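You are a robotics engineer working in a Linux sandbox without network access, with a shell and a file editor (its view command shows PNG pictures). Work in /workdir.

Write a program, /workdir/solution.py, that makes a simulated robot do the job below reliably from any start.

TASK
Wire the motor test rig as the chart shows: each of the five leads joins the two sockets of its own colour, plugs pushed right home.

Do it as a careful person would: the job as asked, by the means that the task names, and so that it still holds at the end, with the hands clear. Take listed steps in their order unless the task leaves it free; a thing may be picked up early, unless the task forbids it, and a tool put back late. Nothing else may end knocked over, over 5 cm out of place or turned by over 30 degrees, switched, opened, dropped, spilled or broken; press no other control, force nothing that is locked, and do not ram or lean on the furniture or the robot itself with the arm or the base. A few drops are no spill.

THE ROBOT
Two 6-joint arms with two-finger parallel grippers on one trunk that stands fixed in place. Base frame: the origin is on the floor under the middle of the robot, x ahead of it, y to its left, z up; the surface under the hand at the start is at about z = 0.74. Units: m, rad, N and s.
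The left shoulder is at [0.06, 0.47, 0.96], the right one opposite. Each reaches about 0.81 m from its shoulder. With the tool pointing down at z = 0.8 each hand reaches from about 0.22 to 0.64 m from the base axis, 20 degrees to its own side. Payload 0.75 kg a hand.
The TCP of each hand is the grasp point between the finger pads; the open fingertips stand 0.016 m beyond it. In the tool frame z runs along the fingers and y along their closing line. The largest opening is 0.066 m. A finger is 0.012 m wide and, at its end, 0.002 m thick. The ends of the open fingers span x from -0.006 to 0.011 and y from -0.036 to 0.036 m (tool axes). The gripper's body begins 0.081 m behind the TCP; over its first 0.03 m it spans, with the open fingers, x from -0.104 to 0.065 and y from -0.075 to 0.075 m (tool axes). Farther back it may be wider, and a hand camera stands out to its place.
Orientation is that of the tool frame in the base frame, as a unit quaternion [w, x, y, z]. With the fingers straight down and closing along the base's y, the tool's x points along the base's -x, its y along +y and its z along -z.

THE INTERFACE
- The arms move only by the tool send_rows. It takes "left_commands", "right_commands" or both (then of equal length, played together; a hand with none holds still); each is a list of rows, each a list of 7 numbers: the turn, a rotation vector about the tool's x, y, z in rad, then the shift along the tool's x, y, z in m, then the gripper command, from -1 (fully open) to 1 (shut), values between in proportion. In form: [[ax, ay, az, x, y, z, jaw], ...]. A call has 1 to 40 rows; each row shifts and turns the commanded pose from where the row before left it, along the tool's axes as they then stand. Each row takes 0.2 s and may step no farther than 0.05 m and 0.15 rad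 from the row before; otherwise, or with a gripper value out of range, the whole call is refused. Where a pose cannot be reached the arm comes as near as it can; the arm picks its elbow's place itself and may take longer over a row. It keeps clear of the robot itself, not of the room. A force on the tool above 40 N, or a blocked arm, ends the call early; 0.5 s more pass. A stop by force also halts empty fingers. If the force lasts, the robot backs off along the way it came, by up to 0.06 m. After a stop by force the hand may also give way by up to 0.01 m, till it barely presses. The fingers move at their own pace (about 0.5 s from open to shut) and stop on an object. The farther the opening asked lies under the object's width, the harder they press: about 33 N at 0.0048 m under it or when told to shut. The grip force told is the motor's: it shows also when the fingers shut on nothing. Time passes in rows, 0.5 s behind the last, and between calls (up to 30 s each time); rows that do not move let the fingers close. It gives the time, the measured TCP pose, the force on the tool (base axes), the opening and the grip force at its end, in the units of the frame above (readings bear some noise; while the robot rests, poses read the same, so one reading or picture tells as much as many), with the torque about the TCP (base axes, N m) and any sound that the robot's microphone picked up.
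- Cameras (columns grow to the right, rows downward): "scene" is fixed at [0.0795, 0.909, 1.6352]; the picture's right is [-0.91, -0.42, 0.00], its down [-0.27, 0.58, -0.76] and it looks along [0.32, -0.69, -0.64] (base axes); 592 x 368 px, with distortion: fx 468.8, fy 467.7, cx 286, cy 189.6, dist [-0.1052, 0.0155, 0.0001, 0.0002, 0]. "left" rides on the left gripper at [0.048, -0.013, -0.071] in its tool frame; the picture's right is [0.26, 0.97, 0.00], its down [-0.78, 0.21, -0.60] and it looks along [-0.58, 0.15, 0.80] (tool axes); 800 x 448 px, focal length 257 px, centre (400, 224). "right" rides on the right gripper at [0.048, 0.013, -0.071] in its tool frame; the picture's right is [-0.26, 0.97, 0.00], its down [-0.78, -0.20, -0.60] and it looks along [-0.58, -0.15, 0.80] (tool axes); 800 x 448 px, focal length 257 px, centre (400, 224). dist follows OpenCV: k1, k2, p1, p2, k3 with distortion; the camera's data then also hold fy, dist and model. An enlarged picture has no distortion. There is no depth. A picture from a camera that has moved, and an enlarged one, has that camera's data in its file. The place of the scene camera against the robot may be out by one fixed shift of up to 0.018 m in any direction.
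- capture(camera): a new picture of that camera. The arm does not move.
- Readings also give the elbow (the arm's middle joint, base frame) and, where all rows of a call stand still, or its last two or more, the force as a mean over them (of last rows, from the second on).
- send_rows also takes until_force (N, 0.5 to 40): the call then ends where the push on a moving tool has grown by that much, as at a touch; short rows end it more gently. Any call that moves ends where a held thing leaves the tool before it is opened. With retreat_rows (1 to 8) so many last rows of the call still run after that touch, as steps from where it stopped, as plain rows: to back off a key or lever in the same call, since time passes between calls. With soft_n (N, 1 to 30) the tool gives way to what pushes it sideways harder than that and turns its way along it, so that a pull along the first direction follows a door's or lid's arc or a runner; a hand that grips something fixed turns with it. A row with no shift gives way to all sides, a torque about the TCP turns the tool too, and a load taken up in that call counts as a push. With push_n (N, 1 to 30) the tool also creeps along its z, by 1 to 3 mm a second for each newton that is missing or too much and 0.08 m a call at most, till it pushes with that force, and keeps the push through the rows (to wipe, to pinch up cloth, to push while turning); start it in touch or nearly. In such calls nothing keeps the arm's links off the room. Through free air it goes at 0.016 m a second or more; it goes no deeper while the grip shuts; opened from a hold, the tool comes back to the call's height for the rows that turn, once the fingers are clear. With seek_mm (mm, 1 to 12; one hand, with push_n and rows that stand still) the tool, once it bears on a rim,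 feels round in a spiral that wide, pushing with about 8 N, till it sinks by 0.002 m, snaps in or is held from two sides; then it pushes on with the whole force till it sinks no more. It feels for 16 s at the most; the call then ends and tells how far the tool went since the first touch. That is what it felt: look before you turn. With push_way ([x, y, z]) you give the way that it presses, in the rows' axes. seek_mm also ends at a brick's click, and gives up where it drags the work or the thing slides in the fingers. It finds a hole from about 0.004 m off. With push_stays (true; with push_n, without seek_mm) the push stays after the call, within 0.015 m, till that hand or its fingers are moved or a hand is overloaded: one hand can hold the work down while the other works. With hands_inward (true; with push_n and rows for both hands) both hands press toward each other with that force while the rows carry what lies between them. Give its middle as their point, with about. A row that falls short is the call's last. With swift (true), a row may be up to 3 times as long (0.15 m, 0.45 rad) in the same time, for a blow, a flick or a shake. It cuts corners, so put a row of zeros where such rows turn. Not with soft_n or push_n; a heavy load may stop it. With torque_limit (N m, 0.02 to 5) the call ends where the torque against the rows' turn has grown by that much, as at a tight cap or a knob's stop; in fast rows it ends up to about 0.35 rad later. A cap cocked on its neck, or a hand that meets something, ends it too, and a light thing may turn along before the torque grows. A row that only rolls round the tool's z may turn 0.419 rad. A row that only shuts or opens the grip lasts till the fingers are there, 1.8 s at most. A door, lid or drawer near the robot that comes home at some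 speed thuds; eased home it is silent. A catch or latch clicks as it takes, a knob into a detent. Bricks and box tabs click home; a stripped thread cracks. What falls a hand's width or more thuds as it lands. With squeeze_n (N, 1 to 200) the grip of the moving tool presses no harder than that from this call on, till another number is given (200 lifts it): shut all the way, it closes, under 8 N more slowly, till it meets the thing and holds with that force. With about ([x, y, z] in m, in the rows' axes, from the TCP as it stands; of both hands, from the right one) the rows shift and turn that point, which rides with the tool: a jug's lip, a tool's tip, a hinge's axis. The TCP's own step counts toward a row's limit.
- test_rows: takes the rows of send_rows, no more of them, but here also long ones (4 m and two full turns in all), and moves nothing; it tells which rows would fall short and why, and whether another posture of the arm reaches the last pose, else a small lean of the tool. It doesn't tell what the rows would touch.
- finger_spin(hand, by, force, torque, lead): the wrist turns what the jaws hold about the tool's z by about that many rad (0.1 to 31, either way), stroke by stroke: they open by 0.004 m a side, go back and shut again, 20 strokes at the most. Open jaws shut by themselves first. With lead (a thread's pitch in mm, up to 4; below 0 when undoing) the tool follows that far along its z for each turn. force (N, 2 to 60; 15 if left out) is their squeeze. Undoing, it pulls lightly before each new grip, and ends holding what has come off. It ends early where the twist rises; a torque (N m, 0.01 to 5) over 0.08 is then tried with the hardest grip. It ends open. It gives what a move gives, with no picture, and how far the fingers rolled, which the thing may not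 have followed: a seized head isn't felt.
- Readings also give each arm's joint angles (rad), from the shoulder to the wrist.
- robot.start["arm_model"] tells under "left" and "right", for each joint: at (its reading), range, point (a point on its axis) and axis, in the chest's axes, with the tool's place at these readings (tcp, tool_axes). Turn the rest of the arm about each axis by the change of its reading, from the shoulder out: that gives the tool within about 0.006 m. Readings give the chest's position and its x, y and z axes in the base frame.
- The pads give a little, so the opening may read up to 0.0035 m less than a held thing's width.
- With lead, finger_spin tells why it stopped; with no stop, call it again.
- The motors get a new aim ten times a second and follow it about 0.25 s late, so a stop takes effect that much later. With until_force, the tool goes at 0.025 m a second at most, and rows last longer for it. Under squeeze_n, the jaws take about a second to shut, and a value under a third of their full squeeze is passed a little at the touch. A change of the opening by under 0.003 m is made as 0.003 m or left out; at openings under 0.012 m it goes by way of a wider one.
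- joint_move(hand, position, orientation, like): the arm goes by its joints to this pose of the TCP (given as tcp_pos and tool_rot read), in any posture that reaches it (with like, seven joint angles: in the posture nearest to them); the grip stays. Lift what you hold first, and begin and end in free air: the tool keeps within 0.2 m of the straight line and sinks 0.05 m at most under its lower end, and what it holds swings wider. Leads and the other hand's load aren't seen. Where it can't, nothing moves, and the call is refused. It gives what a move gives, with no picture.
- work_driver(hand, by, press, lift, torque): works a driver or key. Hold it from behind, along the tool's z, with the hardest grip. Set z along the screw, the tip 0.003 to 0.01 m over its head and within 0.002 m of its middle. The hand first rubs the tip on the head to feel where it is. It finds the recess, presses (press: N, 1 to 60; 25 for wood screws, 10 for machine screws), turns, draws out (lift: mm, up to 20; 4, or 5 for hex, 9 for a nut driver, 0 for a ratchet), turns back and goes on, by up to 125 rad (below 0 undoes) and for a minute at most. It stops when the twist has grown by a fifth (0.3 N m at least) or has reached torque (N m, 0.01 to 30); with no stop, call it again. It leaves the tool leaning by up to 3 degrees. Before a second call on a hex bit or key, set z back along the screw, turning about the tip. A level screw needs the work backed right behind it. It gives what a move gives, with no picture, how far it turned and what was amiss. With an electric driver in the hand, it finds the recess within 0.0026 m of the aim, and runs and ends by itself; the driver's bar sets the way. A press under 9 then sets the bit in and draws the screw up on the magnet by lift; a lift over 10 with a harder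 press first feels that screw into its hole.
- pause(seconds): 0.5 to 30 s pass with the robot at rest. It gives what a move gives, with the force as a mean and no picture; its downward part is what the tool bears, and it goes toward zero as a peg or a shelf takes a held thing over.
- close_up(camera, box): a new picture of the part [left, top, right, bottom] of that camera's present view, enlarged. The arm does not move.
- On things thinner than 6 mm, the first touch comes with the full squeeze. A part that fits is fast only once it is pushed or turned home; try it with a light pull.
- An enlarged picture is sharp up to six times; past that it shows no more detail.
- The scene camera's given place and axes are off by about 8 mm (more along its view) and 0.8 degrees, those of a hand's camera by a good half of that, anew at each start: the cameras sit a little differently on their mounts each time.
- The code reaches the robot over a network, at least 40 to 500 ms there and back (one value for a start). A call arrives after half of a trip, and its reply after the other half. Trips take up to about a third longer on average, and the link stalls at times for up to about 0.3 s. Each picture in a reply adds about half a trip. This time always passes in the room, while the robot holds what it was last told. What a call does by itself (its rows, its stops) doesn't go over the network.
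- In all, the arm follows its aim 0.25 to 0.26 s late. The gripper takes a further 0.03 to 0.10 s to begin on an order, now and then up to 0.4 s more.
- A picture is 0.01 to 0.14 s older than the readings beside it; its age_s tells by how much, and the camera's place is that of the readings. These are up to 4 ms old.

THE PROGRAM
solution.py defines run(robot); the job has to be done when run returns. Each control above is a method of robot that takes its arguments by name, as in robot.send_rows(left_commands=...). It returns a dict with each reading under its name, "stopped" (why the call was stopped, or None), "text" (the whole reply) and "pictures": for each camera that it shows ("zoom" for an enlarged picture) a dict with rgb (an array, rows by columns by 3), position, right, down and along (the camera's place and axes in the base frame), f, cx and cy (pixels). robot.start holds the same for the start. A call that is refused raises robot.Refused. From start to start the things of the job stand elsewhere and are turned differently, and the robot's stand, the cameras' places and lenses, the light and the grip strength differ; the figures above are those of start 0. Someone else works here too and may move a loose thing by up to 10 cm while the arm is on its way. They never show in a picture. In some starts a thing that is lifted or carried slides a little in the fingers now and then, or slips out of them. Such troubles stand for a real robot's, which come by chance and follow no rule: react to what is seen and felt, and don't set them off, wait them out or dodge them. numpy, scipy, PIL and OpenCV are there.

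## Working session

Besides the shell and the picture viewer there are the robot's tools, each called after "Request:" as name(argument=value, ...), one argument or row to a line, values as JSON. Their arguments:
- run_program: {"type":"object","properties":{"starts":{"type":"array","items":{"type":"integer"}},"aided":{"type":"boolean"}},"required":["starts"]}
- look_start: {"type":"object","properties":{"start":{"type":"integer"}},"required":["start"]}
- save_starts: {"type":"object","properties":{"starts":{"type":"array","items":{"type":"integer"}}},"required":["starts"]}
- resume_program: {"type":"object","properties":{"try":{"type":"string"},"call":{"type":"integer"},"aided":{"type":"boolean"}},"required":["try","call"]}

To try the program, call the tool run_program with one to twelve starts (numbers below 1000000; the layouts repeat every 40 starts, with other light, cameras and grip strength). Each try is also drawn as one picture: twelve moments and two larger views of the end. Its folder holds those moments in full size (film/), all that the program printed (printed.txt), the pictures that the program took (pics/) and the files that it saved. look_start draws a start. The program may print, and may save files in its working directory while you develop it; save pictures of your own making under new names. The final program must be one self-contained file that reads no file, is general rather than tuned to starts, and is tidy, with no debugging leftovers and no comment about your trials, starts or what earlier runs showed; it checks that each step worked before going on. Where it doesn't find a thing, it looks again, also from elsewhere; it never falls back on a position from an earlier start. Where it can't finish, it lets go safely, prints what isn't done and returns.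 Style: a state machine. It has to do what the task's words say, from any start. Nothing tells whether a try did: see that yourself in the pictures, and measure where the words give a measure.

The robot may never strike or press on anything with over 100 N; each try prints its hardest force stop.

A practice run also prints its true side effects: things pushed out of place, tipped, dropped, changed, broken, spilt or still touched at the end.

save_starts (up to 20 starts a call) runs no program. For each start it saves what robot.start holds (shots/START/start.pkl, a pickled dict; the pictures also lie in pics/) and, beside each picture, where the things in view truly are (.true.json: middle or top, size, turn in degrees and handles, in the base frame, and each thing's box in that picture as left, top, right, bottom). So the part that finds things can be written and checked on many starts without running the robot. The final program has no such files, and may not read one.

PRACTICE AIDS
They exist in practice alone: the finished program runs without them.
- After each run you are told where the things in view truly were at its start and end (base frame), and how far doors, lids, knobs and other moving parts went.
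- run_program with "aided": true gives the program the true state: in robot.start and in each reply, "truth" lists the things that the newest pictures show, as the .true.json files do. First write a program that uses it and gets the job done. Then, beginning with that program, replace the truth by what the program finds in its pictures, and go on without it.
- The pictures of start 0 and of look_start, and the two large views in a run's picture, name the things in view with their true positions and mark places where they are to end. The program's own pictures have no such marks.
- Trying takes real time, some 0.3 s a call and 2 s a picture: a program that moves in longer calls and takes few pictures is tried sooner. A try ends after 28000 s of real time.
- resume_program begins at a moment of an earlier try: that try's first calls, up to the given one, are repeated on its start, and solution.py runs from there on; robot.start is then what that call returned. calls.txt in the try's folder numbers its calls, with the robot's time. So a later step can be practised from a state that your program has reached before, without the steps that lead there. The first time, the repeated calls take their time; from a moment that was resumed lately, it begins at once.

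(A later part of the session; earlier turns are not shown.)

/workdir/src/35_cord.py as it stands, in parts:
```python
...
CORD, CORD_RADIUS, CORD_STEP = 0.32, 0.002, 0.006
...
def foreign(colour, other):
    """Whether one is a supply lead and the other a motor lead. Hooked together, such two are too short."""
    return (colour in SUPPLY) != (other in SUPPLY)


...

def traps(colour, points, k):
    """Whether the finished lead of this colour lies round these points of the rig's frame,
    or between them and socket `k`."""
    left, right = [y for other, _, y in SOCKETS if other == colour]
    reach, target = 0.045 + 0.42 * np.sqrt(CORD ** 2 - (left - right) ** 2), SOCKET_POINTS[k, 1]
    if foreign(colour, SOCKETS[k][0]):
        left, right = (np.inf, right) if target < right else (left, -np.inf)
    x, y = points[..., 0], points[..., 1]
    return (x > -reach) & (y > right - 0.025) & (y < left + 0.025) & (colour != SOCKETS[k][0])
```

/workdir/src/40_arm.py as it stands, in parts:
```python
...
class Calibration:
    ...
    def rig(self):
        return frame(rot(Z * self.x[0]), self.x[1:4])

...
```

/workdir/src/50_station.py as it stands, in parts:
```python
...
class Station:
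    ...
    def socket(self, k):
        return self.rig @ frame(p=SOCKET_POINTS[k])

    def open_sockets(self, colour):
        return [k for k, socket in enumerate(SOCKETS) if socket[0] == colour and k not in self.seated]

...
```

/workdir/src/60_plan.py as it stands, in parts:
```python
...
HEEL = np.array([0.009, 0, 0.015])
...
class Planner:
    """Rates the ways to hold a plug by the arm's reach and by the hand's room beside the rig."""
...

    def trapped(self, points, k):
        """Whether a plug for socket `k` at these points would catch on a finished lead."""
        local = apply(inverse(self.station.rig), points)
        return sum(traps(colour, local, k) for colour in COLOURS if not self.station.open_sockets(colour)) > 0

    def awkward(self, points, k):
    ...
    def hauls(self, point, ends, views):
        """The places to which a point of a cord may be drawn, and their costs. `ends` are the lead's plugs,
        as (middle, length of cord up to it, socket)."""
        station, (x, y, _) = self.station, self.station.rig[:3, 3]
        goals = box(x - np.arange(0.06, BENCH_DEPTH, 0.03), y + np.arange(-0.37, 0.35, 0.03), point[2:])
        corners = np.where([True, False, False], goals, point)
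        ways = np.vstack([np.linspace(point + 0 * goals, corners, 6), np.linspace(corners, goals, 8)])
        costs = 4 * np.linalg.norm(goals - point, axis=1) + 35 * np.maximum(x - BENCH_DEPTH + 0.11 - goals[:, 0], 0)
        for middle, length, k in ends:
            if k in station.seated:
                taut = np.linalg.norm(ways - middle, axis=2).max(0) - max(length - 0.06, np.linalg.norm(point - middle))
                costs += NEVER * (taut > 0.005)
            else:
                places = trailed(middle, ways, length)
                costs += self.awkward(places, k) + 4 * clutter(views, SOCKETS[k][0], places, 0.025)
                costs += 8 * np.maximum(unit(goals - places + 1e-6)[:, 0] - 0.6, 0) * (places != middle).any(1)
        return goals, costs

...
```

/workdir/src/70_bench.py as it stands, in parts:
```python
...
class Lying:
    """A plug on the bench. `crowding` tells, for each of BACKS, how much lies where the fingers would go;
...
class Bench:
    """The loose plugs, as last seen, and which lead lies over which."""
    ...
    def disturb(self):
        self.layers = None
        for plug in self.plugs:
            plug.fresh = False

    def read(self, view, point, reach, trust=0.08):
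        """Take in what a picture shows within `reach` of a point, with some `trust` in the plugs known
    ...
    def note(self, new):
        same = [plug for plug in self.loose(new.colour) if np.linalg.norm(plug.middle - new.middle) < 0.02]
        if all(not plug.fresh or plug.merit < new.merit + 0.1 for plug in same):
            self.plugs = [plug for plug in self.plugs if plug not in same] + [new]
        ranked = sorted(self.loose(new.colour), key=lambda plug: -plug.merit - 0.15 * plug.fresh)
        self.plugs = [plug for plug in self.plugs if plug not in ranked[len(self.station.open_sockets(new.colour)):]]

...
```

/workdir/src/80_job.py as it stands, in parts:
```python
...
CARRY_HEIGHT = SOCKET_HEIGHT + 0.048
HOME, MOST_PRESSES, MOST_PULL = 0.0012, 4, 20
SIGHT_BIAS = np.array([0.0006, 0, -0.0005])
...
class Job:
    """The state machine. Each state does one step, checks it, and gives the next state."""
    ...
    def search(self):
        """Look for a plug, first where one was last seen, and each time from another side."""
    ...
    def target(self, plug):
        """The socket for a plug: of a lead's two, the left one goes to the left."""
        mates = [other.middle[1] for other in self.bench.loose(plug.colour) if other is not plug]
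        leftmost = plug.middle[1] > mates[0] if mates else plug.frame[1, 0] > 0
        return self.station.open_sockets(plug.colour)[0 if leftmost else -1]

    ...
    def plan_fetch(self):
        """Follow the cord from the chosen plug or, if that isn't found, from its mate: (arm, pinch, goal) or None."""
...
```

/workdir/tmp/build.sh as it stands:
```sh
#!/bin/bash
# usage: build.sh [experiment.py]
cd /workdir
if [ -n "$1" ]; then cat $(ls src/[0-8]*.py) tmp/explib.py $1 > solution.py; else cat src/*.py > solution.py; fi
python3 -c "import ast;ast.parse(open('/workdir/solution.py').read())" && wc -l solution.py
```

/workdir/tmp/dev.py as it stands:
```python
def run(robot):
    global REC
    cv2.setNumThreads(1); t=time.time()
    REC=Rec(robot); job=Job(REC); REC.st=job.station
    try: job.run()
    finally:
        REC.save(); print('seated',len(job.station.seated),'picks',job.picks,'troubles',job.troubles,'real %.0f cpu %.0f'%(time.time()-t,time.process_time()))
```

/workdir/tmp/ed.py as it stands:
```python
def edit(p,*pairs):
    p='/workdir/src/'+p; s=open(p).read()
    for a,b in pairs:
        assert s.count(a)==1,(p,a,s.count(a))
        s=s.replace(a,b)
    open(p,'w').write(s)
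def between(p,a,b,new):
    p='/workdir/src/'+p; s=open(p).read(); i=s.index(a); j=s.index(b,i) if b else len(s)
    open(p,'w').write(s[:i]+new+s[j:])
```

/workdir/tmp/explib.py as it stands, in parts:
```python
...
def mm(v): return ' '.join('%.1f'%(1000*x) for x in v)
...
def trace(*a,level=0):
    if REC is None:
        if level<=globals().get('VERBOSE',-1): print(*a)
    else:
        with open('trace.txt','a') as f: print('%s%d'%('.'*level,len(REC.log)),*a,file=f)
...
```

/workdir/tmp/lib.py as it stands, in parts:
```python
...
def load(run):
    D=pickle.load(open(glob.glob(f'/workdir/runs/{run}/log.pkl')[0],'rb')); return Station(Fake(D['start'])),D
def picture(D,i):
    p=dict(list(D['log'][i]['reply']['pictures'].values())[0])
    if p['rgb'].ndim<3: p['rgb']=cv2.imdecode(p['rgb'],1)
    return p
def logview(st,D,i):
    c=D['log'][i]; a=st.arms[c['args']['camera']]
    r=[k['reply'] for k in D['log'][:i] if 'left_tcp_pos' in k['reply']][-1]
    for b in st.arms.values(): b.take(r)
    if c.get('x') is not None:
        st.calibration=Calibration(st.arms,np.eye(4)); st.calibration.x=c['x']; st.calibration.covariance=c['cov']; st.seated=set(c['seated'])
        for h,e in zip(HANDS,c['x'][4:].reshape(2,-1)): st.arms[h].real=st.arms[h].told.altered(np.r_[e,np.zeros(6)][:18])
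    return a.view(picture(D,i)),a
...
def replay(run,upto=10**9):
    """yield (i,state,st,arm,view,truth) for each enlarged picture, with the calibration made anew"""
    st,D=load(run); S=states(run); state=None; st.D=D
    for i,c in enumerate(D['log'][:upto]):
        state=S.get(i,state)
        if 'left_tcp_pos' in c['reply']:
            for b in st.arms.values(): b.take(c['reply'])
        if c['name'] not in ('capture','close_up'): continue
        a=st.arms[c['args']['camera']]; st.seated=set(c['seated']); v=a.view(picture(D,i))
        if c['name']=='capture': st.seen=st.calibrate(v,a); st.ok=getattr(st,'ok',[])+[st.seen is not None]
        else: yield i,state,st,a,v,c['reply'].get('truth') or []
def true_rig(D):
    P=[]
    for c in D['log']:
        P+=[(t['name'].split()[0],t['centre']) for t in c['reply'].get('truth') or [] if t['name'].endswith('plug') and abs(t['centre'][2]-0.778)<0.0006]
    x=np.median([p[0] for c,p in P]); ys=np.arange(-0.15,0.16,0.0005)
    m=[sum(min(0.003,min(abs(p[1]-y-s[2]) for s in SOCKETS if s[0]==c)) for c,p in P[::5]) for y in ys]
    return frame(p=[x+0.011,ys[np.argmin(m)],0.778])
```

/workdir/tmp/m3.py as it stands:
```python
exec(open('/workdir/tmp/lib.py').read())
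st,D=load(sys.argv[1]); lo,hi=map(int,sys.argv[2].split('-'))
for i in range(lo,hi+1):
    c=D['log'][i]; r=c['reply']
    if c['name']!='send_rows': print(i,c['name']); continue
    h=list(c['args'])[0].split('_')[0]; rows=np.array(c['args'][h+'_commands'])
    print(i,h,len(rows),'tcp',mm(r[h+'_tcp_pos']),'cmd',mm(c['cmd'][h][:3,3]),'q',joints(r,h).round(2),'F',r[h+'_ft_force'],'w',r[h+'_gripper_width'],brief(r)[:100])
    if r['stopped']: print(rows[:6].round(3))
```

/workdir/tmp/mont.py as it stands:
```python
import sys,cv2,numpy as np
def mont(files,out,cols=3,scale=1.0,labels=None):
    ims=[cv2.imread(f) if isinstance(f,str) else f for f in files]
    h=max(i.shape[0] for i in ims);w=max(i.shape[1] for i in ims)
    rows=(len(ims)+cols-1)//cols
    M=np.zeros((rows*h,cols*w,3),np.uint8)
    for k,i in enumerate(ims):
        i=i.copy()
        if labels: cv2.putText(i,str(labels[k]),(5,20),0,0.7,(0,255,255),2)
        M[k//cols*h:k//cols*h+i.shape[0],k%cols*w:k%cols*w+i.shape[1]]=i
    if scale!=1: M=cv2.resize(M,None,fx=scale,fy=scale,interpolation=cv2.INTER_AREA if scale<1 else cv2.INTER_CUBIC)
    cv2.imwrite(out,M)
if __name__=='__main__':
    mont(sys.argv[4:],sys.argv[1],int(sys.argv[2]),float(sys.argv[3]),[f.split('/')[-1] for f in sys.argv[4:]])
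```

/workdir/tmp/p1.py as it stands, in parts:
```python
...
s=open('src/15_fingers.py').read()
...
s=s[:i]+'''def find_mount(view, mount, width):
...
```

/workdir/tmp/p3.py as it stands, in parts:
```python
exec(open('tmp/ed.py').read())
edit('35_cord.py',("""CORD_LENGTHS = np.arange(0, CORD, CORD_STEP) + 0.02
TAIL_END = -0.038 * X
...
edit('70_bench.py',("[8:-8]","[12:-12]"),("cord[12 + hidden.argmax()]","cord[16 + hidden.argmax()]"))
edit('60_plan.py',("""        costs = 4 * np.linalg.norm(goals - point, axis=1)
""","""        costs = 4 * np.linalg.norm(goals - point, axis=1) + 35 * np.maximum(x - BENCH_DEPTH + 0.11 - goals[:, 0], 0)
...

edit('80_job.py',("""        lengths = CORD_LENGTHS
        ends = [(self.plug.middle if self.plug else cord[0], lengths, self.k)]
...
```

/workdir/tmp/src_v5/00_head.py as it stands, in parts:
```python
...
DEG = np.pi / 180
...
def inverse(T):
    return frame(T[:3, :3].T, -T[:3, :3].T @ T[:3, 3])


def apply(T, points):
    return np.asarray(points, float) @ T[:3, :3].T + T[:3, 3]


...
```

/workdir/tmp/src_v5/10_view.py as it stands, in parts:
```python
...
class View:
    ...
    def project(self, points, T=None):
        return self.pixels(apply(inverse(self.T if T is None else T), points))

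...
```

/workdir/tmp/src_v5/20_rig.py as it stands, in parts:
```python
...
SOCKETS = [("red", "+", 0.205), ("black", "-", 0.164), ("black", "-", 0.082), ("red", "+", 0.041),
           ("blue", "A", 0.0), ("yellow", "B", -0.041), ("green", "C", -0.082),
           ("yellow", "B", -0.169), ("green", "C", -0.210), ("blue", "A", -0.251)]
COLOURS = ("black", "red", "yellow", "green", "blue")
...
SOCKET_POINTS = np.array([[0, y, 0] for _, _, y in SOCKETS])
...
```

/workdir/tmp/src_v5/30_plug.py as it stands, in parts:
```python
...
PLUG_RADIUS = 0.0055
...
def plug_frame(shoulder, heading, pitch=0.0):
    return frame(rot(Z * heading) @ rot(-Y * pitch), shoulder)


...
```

View /workdir/tmp/o.png

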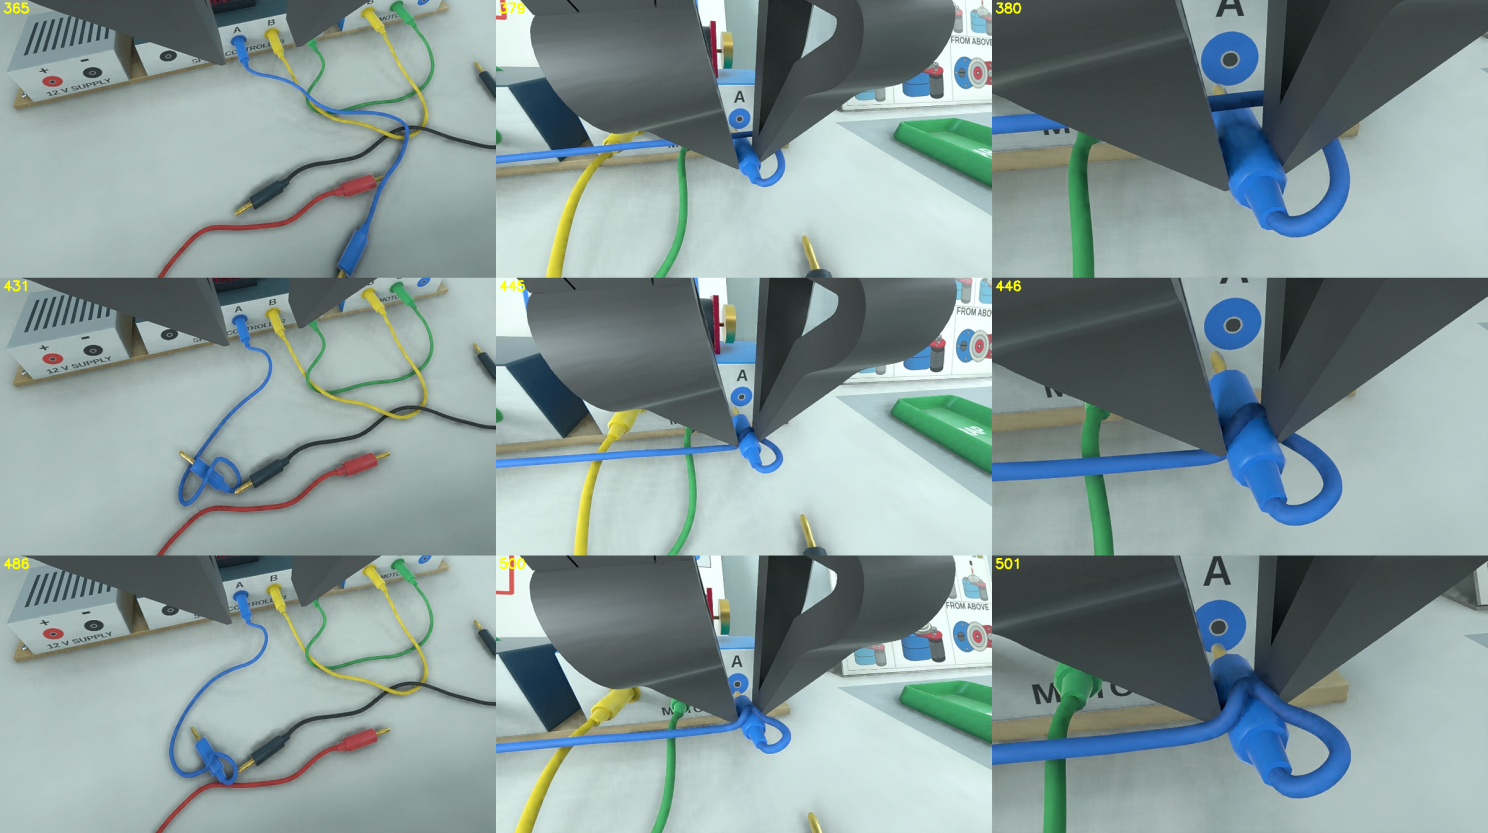

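```bash
cd /workdir && python3 tmp/m3.py 022_start42 355-364 | cut -c1-150; python3 tmp/m3.py 022_start66 541-549 | cut -c1-150;  python3 - <<'EOF'
exec(open('/workdir/tmp/lib.py').read())
ims=[];lab=[]
for run,lo,hi in (('022_start42',344,368),('022_start66',528,552),('022_start53',303,325)):
    st,D=load(run); I=[i for i in range(lo,hi+8) if D['log'][i]['reply'].get('pictures')]
    stop=next(i for i in range(lo,hi) if D['log'][i]['reply'].get('stopped'))
    for i in [i for i in I if i<stop][-2:]+[i for i in I if i>stop][:1]:
        ims.append((255*(picture(D,i)['rgb'][::-1,::-1,::-1]/255.)**0.75).astype(np.uint8).copy()); lab.append(i)
mont(ims,'/workdir/tmp/o.png',3,0.62,lab)
EOF
```

```text
355 left 2 tcp 439.8 162.3 762.2 cmd 443.6 167.0 758.8 q [ 0.5   0.67  1.74  0.8   0.64 -1.66] F [-7.6, 4.5, 7.1] w 0.0175 
356 left 2 tcp 440.5 162.0 762.3 cmd 445.1 166.6 755.5 q [ 0.5   0.67  1.73  0.8   0.64 -1.67] F [-9.2, 7.1, 13.4] w 0.0164 
357 left 4 tcp 444.1 161.9 762.4 cmd 445.1 166.6 755.5 q [ 0.5   0.67  1.72  0.8   0.63 -1.67] F [-10.0, 7.2, 10.1] w 0.0014 
358 left 30 tcp 400.9 171.2 809.8 cmd 336.8 -116.5 811.0 q [ 0.55  0.44  1.96  0.85  0.55 -1.62] F [-3.8, 3.0, 1.1] w 0.0014 stopped in row 9 (left ha
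[[ 0.004 -0.005  0.    -0.009 -0.001 -0.011  1.   ]
 [ 0.003 -0.004  0.001 -0.009 -0.001 -0.011  1.   ]
 [ 0.002 -0.003  0.001 -0.009 -0.001 -0.011  1.   ]
 [ 0.001  0.    -0.006 -0.    -0.015 -0.001  1.   ]
 [ 0.001  0.001 -0.004 -0.    -0.015 -0.001  1.   ]
 [ 0.     0.001 -0.003 -0.    -0.015 -0.001  1.   ]]
359 left 4 tcp 408.4 173.7 811.9 cmd 400.9 171.2 809.8 q [ 0.53  0.44  1.96  0.85  0.55 -1.62] F [2.5, 0.2, 0.6] w 0.0196 
360 left 6 tcp 422.9 179.2 885.9 cmd 406.9 170.7 906.3 q [ 0.51  0.3   1.87  0.63  0.71 -1.36] F [24.8, -13.2, -26.2] w 0.0175 
361 joint_move
362 left 2 tcp 419.2 182.2 896.5 cmd 420.2 183.5 906.2 q [ 0.5   0.28  1.86  0.6   0.76 -1.31] F [-0.4, 0.1, -5.4] w 0.0211 stops so far: 1, the harde
363 joint_move
364 left 19 tcp 349.5 30.2 996.2 cmd 350.2 27.8 1006.4 q [ 1.03  0.53  1.03 -0.12  1.47  1.1 ] F [-6.5, 11.2, -3.5] w 0.0211 stops so far: 1, the hard
541 left 2 tcp 318.1 90.1 764.3 cmd 316.1 92.4 758.4 q [ 0.85  0.64  1.7   0.42  0.78 -1.59] F [-0.2, 1.2, 3.3] w 0.0178 
542 left 2 tcp 317.4 90.6 760.9 cmd 317.0 92.5 755.0 q [ 0.85  0.65  1.7   0.42  0.78 -1.6 ] F [-2.9, 3.4, 6.8] w 0.0176 
543 left 4 tcp 319.2 88.9 760.6 cmd 317.0 92.5 755.0 q [ 0.85  0.65  1.7   0.42  0.76 -1.6 ] F [1.8, -1.0, 3.6] w 0.002 
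544 left 17 tcp 308.1 165.2 817.1 cmd 295.1 251.9 809.2 q [ 0.74  0.36  2.    0.44  0.76 -1.74] F [-0.3, 1.5, 0.5] w 0.0018 stopped in row 12 (left ha
[[-0.002 -0.003  0.    -0.004  0.001 -0.014  1.   ]
 [-0.003 -0.002  0.001 -0.004  0.001 -0.014  1.   ]
 [-0.003 -0.002  0.001 -0.004  0.001 -0.014  1.   ]
 [ 0.001  0.    -0.001 -0.008 -0.011 -0.003  1.   ]
 [ 0.     0.     0.    -0.008 -0.011 -0.003  1.   ]
 [ 0.004  0.002  0.006  0.012 -0.008 -0.003  1.   ]]
545 left 4 tcp 312.4 161.2 819.6 cmd 308.1 165.2 817.1 q [ 0.74  0.36  1.98  0.45  0.75 -1.74] F [2.5, -4.4, -0.2] w 0.0196 
546 left 6 tcp 335.6 159.1 884.6 cmd 312.2 161.1 905.0 q [ 0.71  0.25  1.88  0.37  0.9  -1.63] F [2.9, -2.8, -5.8] w 0.0192 stops so far: 1, the harde
[[-0.002 -0.005 -0.    -0.006  0.002 -0.017  0.364]
 [-0.002 -0.004  0.    -0.006  0.002 -0.017  0.364]
 [-0.003 -0.002  0.001 -0.006  0.002 -0.017  0.364]
 [-0.003 -0.001  0.001 -0.006  0.002 -0.017  0.364]
 [-0.004  0.001  0.002 -0.006  0.002 -0.017  0.364]
 [ 0.     0.     0.     0.     0.     0.     0.364]]
547 left 2 tcp 329.1 161.5 894.7 cmd 335.5 159.1 904.6 q [ 0.71  0.24  1.87  0.36  0.98 -1.61] F [0.3, 0.6, -5.4] w 0.021 stops so far: 1, the hardest
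548 joint_move
549 right 22 tcp 315.9 -19.5 1020.5 cmd 313.9 -16.6 1023.7 q [1.05 0.65 0.73 0.01 1.79 1.03] F [-7.5, -14.7, -4.7] w 0.0206 stops so far: 1, the harde
```

View /workdir/tmp/o.png

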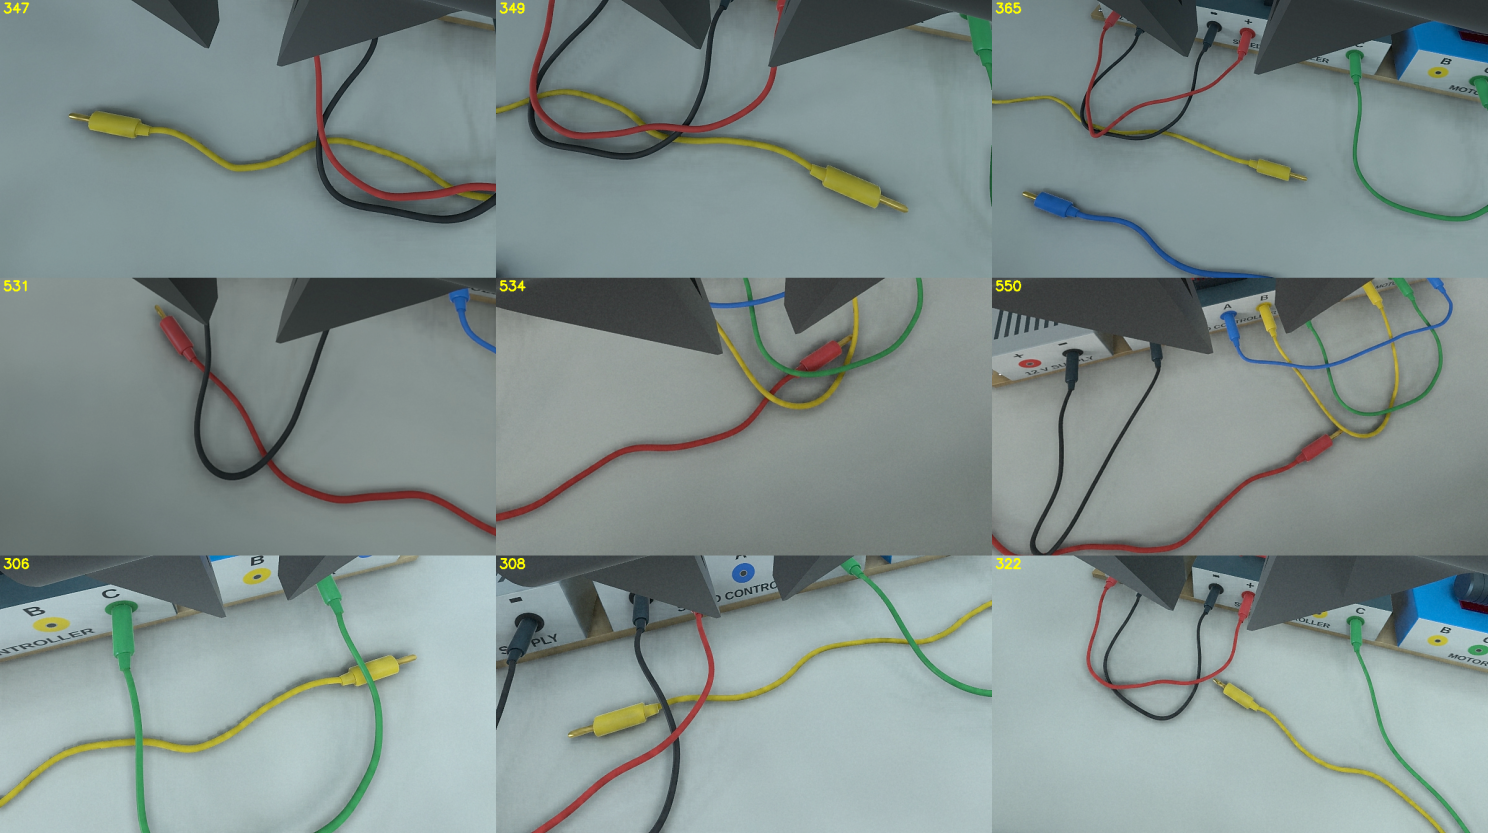

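```bash
cd /workdir && cat > tmp/s1.py <<'EOF'
exec(open('/workdir/tmp/lib.py').read())
rows=[]
for f in sorted(glob.glob('runs/02[0-2]*/log.pkl')):
    run=f.split('/')[1]
    if run=='021_start66': continue
    st,D=load(run); rig=true_rig(D); x0=round((rig[0,3]-0.045)*20)/20+0.034
    for l in open(f'runs/{run}/trace.txt'):
        w=l.split()
        if len(w)>1 and w[1]=='socket':
            i=int(w[0])-1; c=D['log'][i]; v,a=logview(st,D,i)
            S=apply(st.rig,SOCKET_POINTS-0.02*X); k=int(np.argmin(np.linalg.norm(v.project(S)-[v.width/2,v.height/2],axis=1)))
            T=[t for t in c['reply'].get('truth') or [] if t['name']==SOCKETS[k][0]+' plug' and abs(t['centre'][2]-0.778)<0.003 and abs(t['centre'][1]-rig[1,3]-SOCKET_POINTS[k,1])<0.01]
            if not T: continue
            t=T[0]
            rows.append((run,i,k,round((x0-t['centre'][0])*1000),float(w[4]),float(w[2]),float(w[3]),int(w[5]),c['args']['camera'],t['yaw'],t['tilt']))
pickle.dump(rows,open('tmp/s1.pkl','wb'))
for o in sorted({r[3] for r in rows}):
    m=np.array([r[4] for r in rows if r[3]==o and r[6]>0.7])
    if len(m): print(o,len(m),np.percentile(m,[0,2,10,50,90,98,100]))
for k in range(10):
    m=np.array([r[4] for r in rows if r[3]==0 and r[6]>0.7 and r[2]==k]); print(k,SOCKETS[k][0],len(m),m.mean().round(2),m.std().round(2),m.max())
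for r in rows:
    if r[3]>0: print(r)
EOF
python3 tmp/s1.py
```

```text
0 769 [-1.5   -0.264 -0.1    0.3    0.7    0.964  1.3  ]
1 16 [-0.1   0.02  0.35  0.95  1.55  1.7   1.7 ]
2 3 [1.8   1.824 1.92  2.4   2.56  2.592 2.6  ]
4 1 [4.5 4.5 4.5 4.5 4.5 4.5 4.5]
6 1 [6.7 6.7 6.7 6.7 6.7 6.7 6.7]
0 red 74 0.0 0.24 0.7
1 black 76 -0.1 0.22 0.4
2 black 76 0.04 0.19 0.5
3 red 77 0.33 0.21 0.8
4 blue 76 0.46 0.25 1.1
5 yellow 78 0.52 0.23 1.1
6 green 76 0.47 0.24 1.2
7 yellow 79 0.5 0.24 1.2
8 green 78 0.29 0.23 0.7
9 blue 79 0.18 0.26 1.3
('020_start18', 544, 4, 1, 1.1, 1.0, 0.95, 4, 'right', -88.0, 90)
('020_start18', 620, 4, 1, 1.1, 1.0, 0.95, 2, 'right', -89.0, 90)
('020_start29', 717, 6, 1, 1.7, 1.0, 0.95, 0, 'left', -90.0, 90)
('020_start44', 727, 0, 1, 0.9, 1.0, 0.96, 0, 'left', 80.0, 90)
('020_start44', 751, 6, 1, 1.7, 1.0, 0.95, 0, 'left', -88.0, 91)
('020_start44', 940, 0, 1, 1.1, 1.0, 0.96, 0, 'left', 65.0, 90)
('020_start44', 949, 3, 1, 0.9, 1.0, 0.96, 0, 'left', -108.0, 90)
('020_start49', 144, 8, 6, 6.7, 1.0, 0.96, 0, 'right', 104.0, 91)
('020_start56', 590, 2, 1, 0.8, 0.95, 0.95, 0, 'left', 113.0, 90)
('020_start56', 849, 1, 1, 0.3, 0.76, 0.89, 0, 'left', 83.0, 91)
('021_start47', 253, 7, 2, 2.6, 1.0, 0.96, 0, 'right', 89.0, 91)
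('021_start95', 443, 2, 4, 4.5, 0.93, 0.96, 0, 'left', 90.0, 90)
('022_start106', 170, 1, 2, 1.8, 0.87, 0.94, 0, 'left', 137.0, 89)
('022_start107', 710, 4, 2, 2.4, 1.0, 0.95, 4, 'left', -88.0, 90)
('022_start42', 533, 0, 1, 0.4, 1.0, 0.91, 0, 'left', 50.0, 90)
('022_start42', 542, 3, 1, 1.4, 1.0, 0.94, 0, 'left', 93.0, 91)
('022_start42', 585, 0, 1, 0.4, 1.0, 0.88, 0, 'left', 51.0, 90)
('022_start53', 534, 6, 1, 1.0, 1.0, 0.94, 0, 'right', 89.0, 90)
('022_start53', 626, 6, 1, 1.0, 1.0, 0.93, 0, 'right', 88.0, 90)
('022_start66', 672, 1, 1, -0.1, 0.97, 0.85, -2, 'left', -88.0, 90)
('022_start66', 675, 2, 1, 0.4, 0.94, 0.84, 0, 'left', -90.0, 90)
```

```bash
cd /workdir && cat > tmp/s2.py <<'EOF'
exec(open('/workdir/tmp/lib.py').read())
rows=[r for r in pickle.load(open('tmp/s1.pkl','rb')) if r[3]==0 and r[6]>0.7]
F=[];cur=None
for r in rows:
    if r[0]!=cur: st,D=load(r[0]); cur=r[0]
    v,a=logview(st,D,r[1]); d=apply(inverse(st.socket(r[2])),v.T[:3,3]); F.append((d[0]/d[2],d[1]/d[2],np.linalg.norm(d)))
F=np.array(F); m=np.array([r[4] for r in rows]); K=np.array([r[2] for r in rows]); H=np.array([r[8]=='left' for r in rows])
pickle.dump((F,m,K,H,rows),open('tmp/s2.pkl','wb'))
near=F[:,2]<0.145
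for k in range(10):
    print(k,SOCKETS[k][0],*[f"{n}: n={s.sum()} {m[s].mean():.2f}±{m[s].std():.2f} dir {F[s].mean(0).round(2)}" for n,s in (('near',(K==k)&near),('far',(K==k)&~near)) if s.any()])
runs=sorted({r[0] for r in rows}); R=np.array([runs.index(r[0]) for r in rows]); res=m-np.array([m[K==k].mean() for k in K])
print('run means',np.round([res[R==j].mean() for j in range(len(runs))],2), 'within',np.mean([res[R==j].std() for j in range(len(runs))]))
EOF
python3 tmp/s2.py
```

```text
0 red near: n=4 0.15±0.11 dir [-0.81 -0.09  0.14] far: n=70 -0.00±0.24 dir [-0.58 -0.09  0.16]
1 black near: n=3 0.03±0.05 dir [-0.82 -0.1   0.14] far: n=73 -0.11±0.23 dir [-0.62 -0.07  0.16]
2 black near: n=3 0.07±0.12 dir [-0.94 -0.11  0.14] far: n=73 0.04±0.19 dir [-0.71 -0.05  0.16]
3 red near: n=4 0.38±0.13 dir [-0.88 -0.06  0.14] far: n=73 0.33±0.21 dir [-0.78  0.01  0.16]
4 blue near: n=6 0.62±0.15 dir [-1.   -0.05  0.14] far: n=70 0.45±0.25 dir [-0.85 -0.03  0.16]
5 yellow near: n=7 0.66±0.16 dir [-0.98  0.15  0.14] far: n=71 0.51±0.24 dir [-0.8   0.07  0.16]
6 green near: n=3 0.47±0.19 dir [-0.9   0.1   0.14] far: n=73 0.47±0.24 dir [-0.81  0.05  0.16]
7 yellow near: n=3 0.57±0.09 dir [-0.83  0.05  0.14] far: n=76 0.50±0.24 dir [-0.65  0.06  0.16]
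8 green near: n=4 0.43±0.18 dir [-0.74  0.16  0.14] far: n=74 0.28±0.23 dir [-0.62  0.09  0.16]
9 blue far: n=79 0.18±0.26 dir [-0.58  0.1   0.16]
run means [-0.01 -0.06  0.15  0.08  0.1  -0.08  0.02 -0.07  0.03  0.02  0.05 -0.14  0.06 -0.08  0.04 -0.08  0.04  0.06 -0.05 -0.05 -0.06  0.02  0.03 -0.05 -0.12  0.02 -0.06  0.09 -0.03 -0.02 -0.05 -0.01  0.02
  0.03  0.05] within 0.2159375226999251
```

```bash
cd /workdir && for f in runs/01[789]*/trace.txt runs/02*/trace.txt; do grep -v "^\." $f | grep -v " sight " | grep -B1 -A3 " press [0-9]" | grep -E " socket | push |press" | tr '\n' ';' | sed "s|^|$(dirname $f | cut -d/ -f2) |" | cut -c1-330; done | sed 's/;0\([0-9][0-9]_start\)/\n0\1/g' | grep -v '^$' | head -30
```

```text
019_start20 506 socket 1.0 0.92 1.3 0;506 press 4;520   push 14.3/21 14.4/23 14.5/27 14.6/24 14.6/29 p19.4/17 y25.2/16 NO SNAP 25.0 0.3 -4.2;524 socket 1.0 0.94 0.6 0;
020_start18 566 socket 0.77 0.19 8.6 4;566 press 9;583   push NO SNAP 13.7 -0.5 -1.9;597   push NO SNAP 17.9 -1.1 -4.5;601 socket 1.0 0.47 7.1 2;
020_start29 718 socket 1.0 0.95 1.7 0;718 press 6;735   push NO SNAP 23.9 -0.9 -3.1;739 socket 1.0 0.9 1.0 -2;743 socket 1.0 0.95 1.0 0;
020_start44 752 socket 1.0 0.95 1.7 0;752 press 6;770   push NO SNAP 17.4 0.9 -1.5;774 socket 1.0 0.94 1.2 0;777 socket 1.0 0.91 0.4 0;
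020_start49 145 socket 1.0 0.96 6.7 0;145 press 8;157   push snap 14.9 -0.1 0.8;161 socket 0.99 0.94 0.4 0;
020_start50 536 socket 1.0 0.91 1.3 0;536 press 9;550   push NO SNAP 22.7 -0.4 -2.5;554 socket 1.0 0.93 0.5 0;
021_start47 254 socket 1.0 0.96 2.6 0;254 press 7;271   push NO SNAP 18.5 -0.3 -1.7;275 socket 0.99 0.94 1.0 0;
021_start60 312 socket 0.96 0.89 1.2 2;312 press 7;329   push NO SNAP 26.1 1.1 -3.7;333 socket 0.99 0.93 0.7 0;
021_start95 444 socket 0.93 0.96 4.5 0;444 press 2;455   push snap 15.3 -0.3 -0.1;459 socket 0.92 0.94 0.2 0;
022_start106 171 socket 0.87 0.94 1.8 0;171 press 1;188   push NO SNAP 18.0 -0.0 -1.5;192 socket 0.9 0.89 0.4 0;
022_start107 711 socket 1.0 0.95 2.4 4;711 press 4;726   push NO SNAP 23.1 1.3 -2.4;730 socket 0.94 0.92 0.5 2;733 socket 1.0 0.98 0.1 0;
022_start42 543 socket 1.0 0.94 1.4 0;543 press 3;559   push NO SNAP 16.6 -1.4 -2.7;563 socket 0.98 0.94 0.5 -2;
```

```bash
cd /workdir && cat > tmp/p4.py <<'EOF'
exec(open('tmp/ed.py').read())
between('35_cord.py','def traps(',None,'''def traps(colour, points, k=None):
    """Whether the finished lead of this colour lies round these points of the rig's frame,
    or between them and socket `k`."""
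    left, right = [y for other, _, y in SOCKETS if other == colour]
    reach, (x, y, _) = 0.045 + 0.42 * np.sqrt(CORD ** 2 - (left - right) ** 2), np.moveaxis(points, -1, 0)
    if k is not None and foreign(colour, SOCKETS[k][0]):
        left, right = (np.inf, right) if SOCKET_POINTS[k, 1] < right else (left, -np.inf)
    return (x > -reach) & (y > right - 0.025) & (y < left + 0.025) & (k is None or colour != SOCKETS[k][0])
''')
edit('60_plan.py',('''    def trapped(self, points, k):
        """Whether a plug for socket `k` at these points would catch on a finished lead."""
        local = apply(inverse(self.station.rig), points)
        return sum(traps(colour, local, k) for colour in COLOURS if not self.station.open_sockets(colour)) > 0
''','''    def trapped(self, points, k=None):
        """Whether the fingers, or a plug for socket `k`, would catch on a finished lead at these points."""
        local, finished = apply(inverse(self.station.rig), points), itertools.filterfalse(self.station.open_sockets, COLOURS)
        return sum((traps(colour, local, k) for colour in finished), 0 * local[..., 0]) > 0
'''),("""        for middle, length, k in ends:
            if k in station.seated:""","""        costs += 3 * self.trapped(point) + 3 * self.trapped(ways).any(0)
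        for middle, length, k in ends:
            if k in station.seated:"""))
edit('80_job.py',("HOME, MOST_PRESSES, MOST_PULL = 0.0012, 4, 20","HOME, MOST_PRESSES, MOST_PULL = 0.0011, 4, 20"))
EOF
python3 tmp/p4.py && cat > tmp/f2.py <<'EOF'
exec(open('/workdir/tmp/lib.py').read())
# replan logged fetches with the present source
out=[]
for run in sys.argv[1:]:
  for f in sorted(glob.glob(f'runs/{run}/trace.txt')):
    name=f.split('/')[1]; L=[l.split() for l in open(f)]
    st,D=load(name)
    for n,w in enumerate(L):
        if w[1]=='fetch' and w[2] in COLOURS:
            e=next(v for v in L[n+1:] if v[1]=='fetch' and v[2]=='cost' or v[1]=='CHOOSE'); 
            if e[1]=='CHOOSE': continue
            p=L[L.index(e,n)+1]
            if p[1]!='pinch': p=next((v for v in L[L.index(e,n):][:3] if v[1]=='pinch'),None)
            if not p: continue
            I=[i for i in range(int(w[0]),int(e[0])) if D['log'][i]['name']=='close_up']
            job=Job.__new__(Job)
            job.robot=None; job.station=st; job.bench,job.planner=Bench(st),Planner(st); job.efforts=collections.Counter({w[2]:1}); job.pinched=[]; job.colour=w[2]
            V=[logview(st,D,i)[0] for i in I]; st.seated=list(st.seated)
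            if not any(not st.open_sockets(c) for c in COLOURS): continue
            truth=[t for i in range(max(0,I[0]-30),I[-1]+1) for t in D['log'][i]['reply'].get('truth') or [] if t['name']==w[2]+' plug']
            # plugs as last seen
            for v in [v for v in L[:n] if v[1]=='saw' and v[2]==w[2] and float(v[6])>0.68][-6:]:
                h=float(v[5])*DEG; job.bench.note(Lying(w[2],plug_frame([float(v[3])/1000+0.015*np.cos(h),float(v[4])/1000+0.015*np.sin(h),st.table+PLUG_RADIUS],h),float(v[6])+1)); job.bench.disturb()
            it=itertools.cycle(V)
            job.bench.look_at=lambda point,turn=0.0,scale=1.0: job.bench.read(next(it),point,0.17)
            job.plug=None
            if w[3]!='None':
                if not job.bench.plugs: continue
                job.plug=min(job.bench.plugs,key=lambda q:np.hypot(q.middle[0]-float(w[3])/1000,q.middle[1]-float(w[4])/1000)); job.k=job.target(job.plug)
            old=np.array([float(p[3]),float(p[4]),740])/1000; goal=np.array([float(p[-2]),float(p[-1]),740])/1000
            was=job.planner.trapped(old)
            plan=job.plan_fetch()
            stop=any(v[1]=='STOP' for v in L[L.index(p,n):][:2])
            if was or stop: print(name,w[0],w[2],'seated',sorted(st.seated),'STOP'*stop,'old',mm(old[:2]),'->',mm(goal[:2]),'| new',plan and (mm(plan[1][:2,3]),mm(plan[2][:2,3]),bool(job.planner.trapped(apply(plan[1],HEEL)))))
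EOF
timeout 550 python3 tmp/f2.py '022_*' '021_start[459]*'
```

```text
022_start107 348 blue seated [4, 5, 6, 7, 8]  old 290.5 -194.5 -> 264.3 -97.5 | new None
022_start107 523 black seated [4, 5, 6, 7, 8, 9]  old 308.4 -65.1 -> 299.0 262.0 | new ('300.1 -36.9', '298.9 292.0', False)
022_start42 238 red seated [1, 2, 6, 8]  old 372.1 79.2 -> 358.8 1.4 | new ('374.0 67.3', '388.4 1.4', False)
022_start42 344 yellow seated [0, 1, 2, 3, 6, 8] STOP old 430.2 156.9 -> 327.7 -114.7 | new ('426.5 23.8', '358.0 -292.9', False)
022_start46 209 red seated [1, 2, 6, 8]  old 327.7 -294.0 -> 316.8 -221.9 | new ('323.7 -282.7', '317.1 -221.8', False)
022_start53 195 red seated [1, 2, 6, 8]  old 329.1 83.4 -> 313.3 26.1 | new ('325.4 59.8', '311.8 -3.8', False)
022_start53 303 yellow seated [0, 1, 2, 3, 6, 8] STOP old 425.8 -180.5 -> 312.8 -303.9 | new ('410.1 15.3', '251.8 236.2', False)
022_start66 528 red seated [1, 2, 4, 5, 6, 7, 8, 9] STOP old 320.6 91.4 -> 294.4 253.7 | new ('299.1 -2.8', '268.5 163.2', False)
021_start44 212 green seated [5, 7]  old 299.0 -3.3 -> 264.0 89.9 | new ('302.4 161.5', '265.1 299.9', False)
021_start44 472 red seated [1, 2, 4, 5, 6, 7, 8, 9]  old 354.5 20.0 -> 356.2 350.5 | new ('354.2 19.8', '295.9 350.4', True)
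021_start44 504 red seated [1, 2, 4, 5, 6, 7, 8, 9]  old 337.4 137.7 -> 264.7 29.9 | new ('351.5 291.5', '384.6 327.8', False)
021_start47 159 yellow seated [6, 8]  old 391.7 -300.3 -> 296.7 -14.8 | new ('382.2 -327.0', '356.1 107.2', False)
021_start47 347 black seated [4, 5, 6, 7, 8, 9]  old 428.5 -112.3 -> 297.4 24.4 | new ('431.2 -46.4', '355.7 110.8', False)
021_start47 385 red seated [4, 5, 6, 7, 8, 9]  old 407.8 -158.8 -> 291.2 -428.4 | new None
021_start52 134 green seated [5, 7]  old 332.2 -2.3 -> 250.6 -70.7 | new ('322.8 15.3', '311.9 -164.4', False)
021_start52 299 black seated [4, 5, 6, 7, 8, 9]  old 369.5 89.7 -> 342.4 280.0 | new ('359.4 133.7', '312.3 319.6', False)
021_start56 398 blue seated [0, 1, 2, 3, 5, 6, 7, 8]  old 445.4 83.8 -> 276.5 -72.7 | new None
021_start58 239 black seated [4, 5, 6, 7, 8]  old 464.5 -154.6 -> 270.0 -405.2 | new ('440.3 -10.7', '389.6 279.1', False)
021_start95 461 red seated [1, 2, 4, 5, 6, 7, 8, 9]  old 433.1 53.3 -> 368.3 111.5 | new ('418.1 71.9', '368.3 111.5', False)
```

```bash
cd /workdir && sed -e 's/^out=\[\]/VERBOSE=-1/' -e 's/            plan=job.plan_fetch()/            VERBOSE=1 if w[0] in ("348","385","398") else -1; VERBOSE>0 and print("--",name,w,[(q.colour,mm(q.middle[:2])) for q in job.bench.plugs]); plan=job.plan_fetch()/' tmp/f2.py > tmp/f3.py && python3 tmp/f3.py 022_start107 021_start47 021_start56 | grep -v "^02.*False)" | cut -c1-200
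```

```text
-- 022_start107 ['348', 'fetch', 'blue', '254.5', '-193.7'] [('blue', '353.4 346.8')]
022_start107 348 blue seated [4, 5, 6, 7, 8]  old 290.5 -194.5 -> 264.3 -97.5 | new None
-- 021_start47 ['385', 'fetch', 'red', '342.3', '-164.7'] [('red', '399.2 43.6'), ('red', '424.6 44.5')]
  saw black 326.6 -108.5 -68 0.9
021_start47 385 red seated [4, 5, 6, 7, 8, 9]  old 407.8 -158.8 -> 291.2 -428.4 | new None
-- 021_start56 ['398', 'fetch', 'blue', '339.0', '261.9'] [('blue', '336.2 -36.5'), ('blue', '365.2 1.4')]
021_start56 398 blue seated [0, 1, 2, 3, 5, 6, 7, 8]  old 445.4 83.8 -> 276.5 -72.7 | new None
```

```bash
cd /workdir && cat > tmp/final.py <<'EOF'
import ast,glob,re
src=''.join(open(f).read() for f in sorted(glob.glob('/workdir/src/*.py')))
drop=set()
for node in ast.walk(ast.parse(src)):
    if isinstance(node,ast.Expr) and isinstance(node.value,ast.Call) and getattr(node.value.func,'id','')=='trace':
        drop|=set(range(node.lineno,node.end_lineno+1))
out='\n'.join(l for n,l in enumerate(src.split('\n'),1) if n not in drop)
ast.parse(out)
assert not re.search(r'\btrace\b|\bmm\(|tell_held',out)
open('/workdir/tmp/final_solution.py','w').write(out)
print(len(out.split('\n')),'lines; longest',max(map(len,out.split('\n'))))
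# unused locals and arguments
for f in ast.walk(ast.parse(out)):
    if isinstance(f,ast.FunctionDef):
        names=[n for n in ast.walk(f) if isinstance(n,ast.Name)]
        loaded={n.id for n in names if isinstance(n.ctx,ast.Load)}
        un={n.id for n in names if isinstance(n.ctx,ast.Store)}|{a.arg for a in f.args.args}
        un-=loaded|{'_','self'}
        if un: print('unused in',f.name,un)
t=ast.parse(out)
tops={n.name for n in t.body if isinstance(n,(ast.FunctionDef,ast.ClassDef))}|{x.id for n in t.body if isinstance(n,ast.Assign) for g in n.targets for x in ast.walk(g) if isinstance(x,ast.Name)}
used={n.id for n in ast.walk(t) if isinstance(n,ast.Name) and isinstance(n.ctx,ast.Load)}
print('unused top',tops-used)
attrs={n.attr for n in ast.walk(t) if isinstance(n,ast.Attribute) and isinstance(n.ctx,ast.Load)}
print('unused methods',{m.name for c in t.body if isinstance(c,ast.ClassDef) for m in c.body if isinstance(m,ast.FunctionDef)}-attrs)
print('unread attrs',{n.attr for n in ast.walk(t) if isinstance(n,ast.Attribute) and isinstance(n.ctx,ast.Store)}-attrs)
EOF
python3 tmp/final.py; awk 'length>120' tmp/final_solution.py | wc -l; tmp/build.sh tmp/dev.py
```

```text
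1933 lines; longest 137
unused top {'run'}
unused methods {'__init__'}
unread attrs set()
23
2007 solution.py
```

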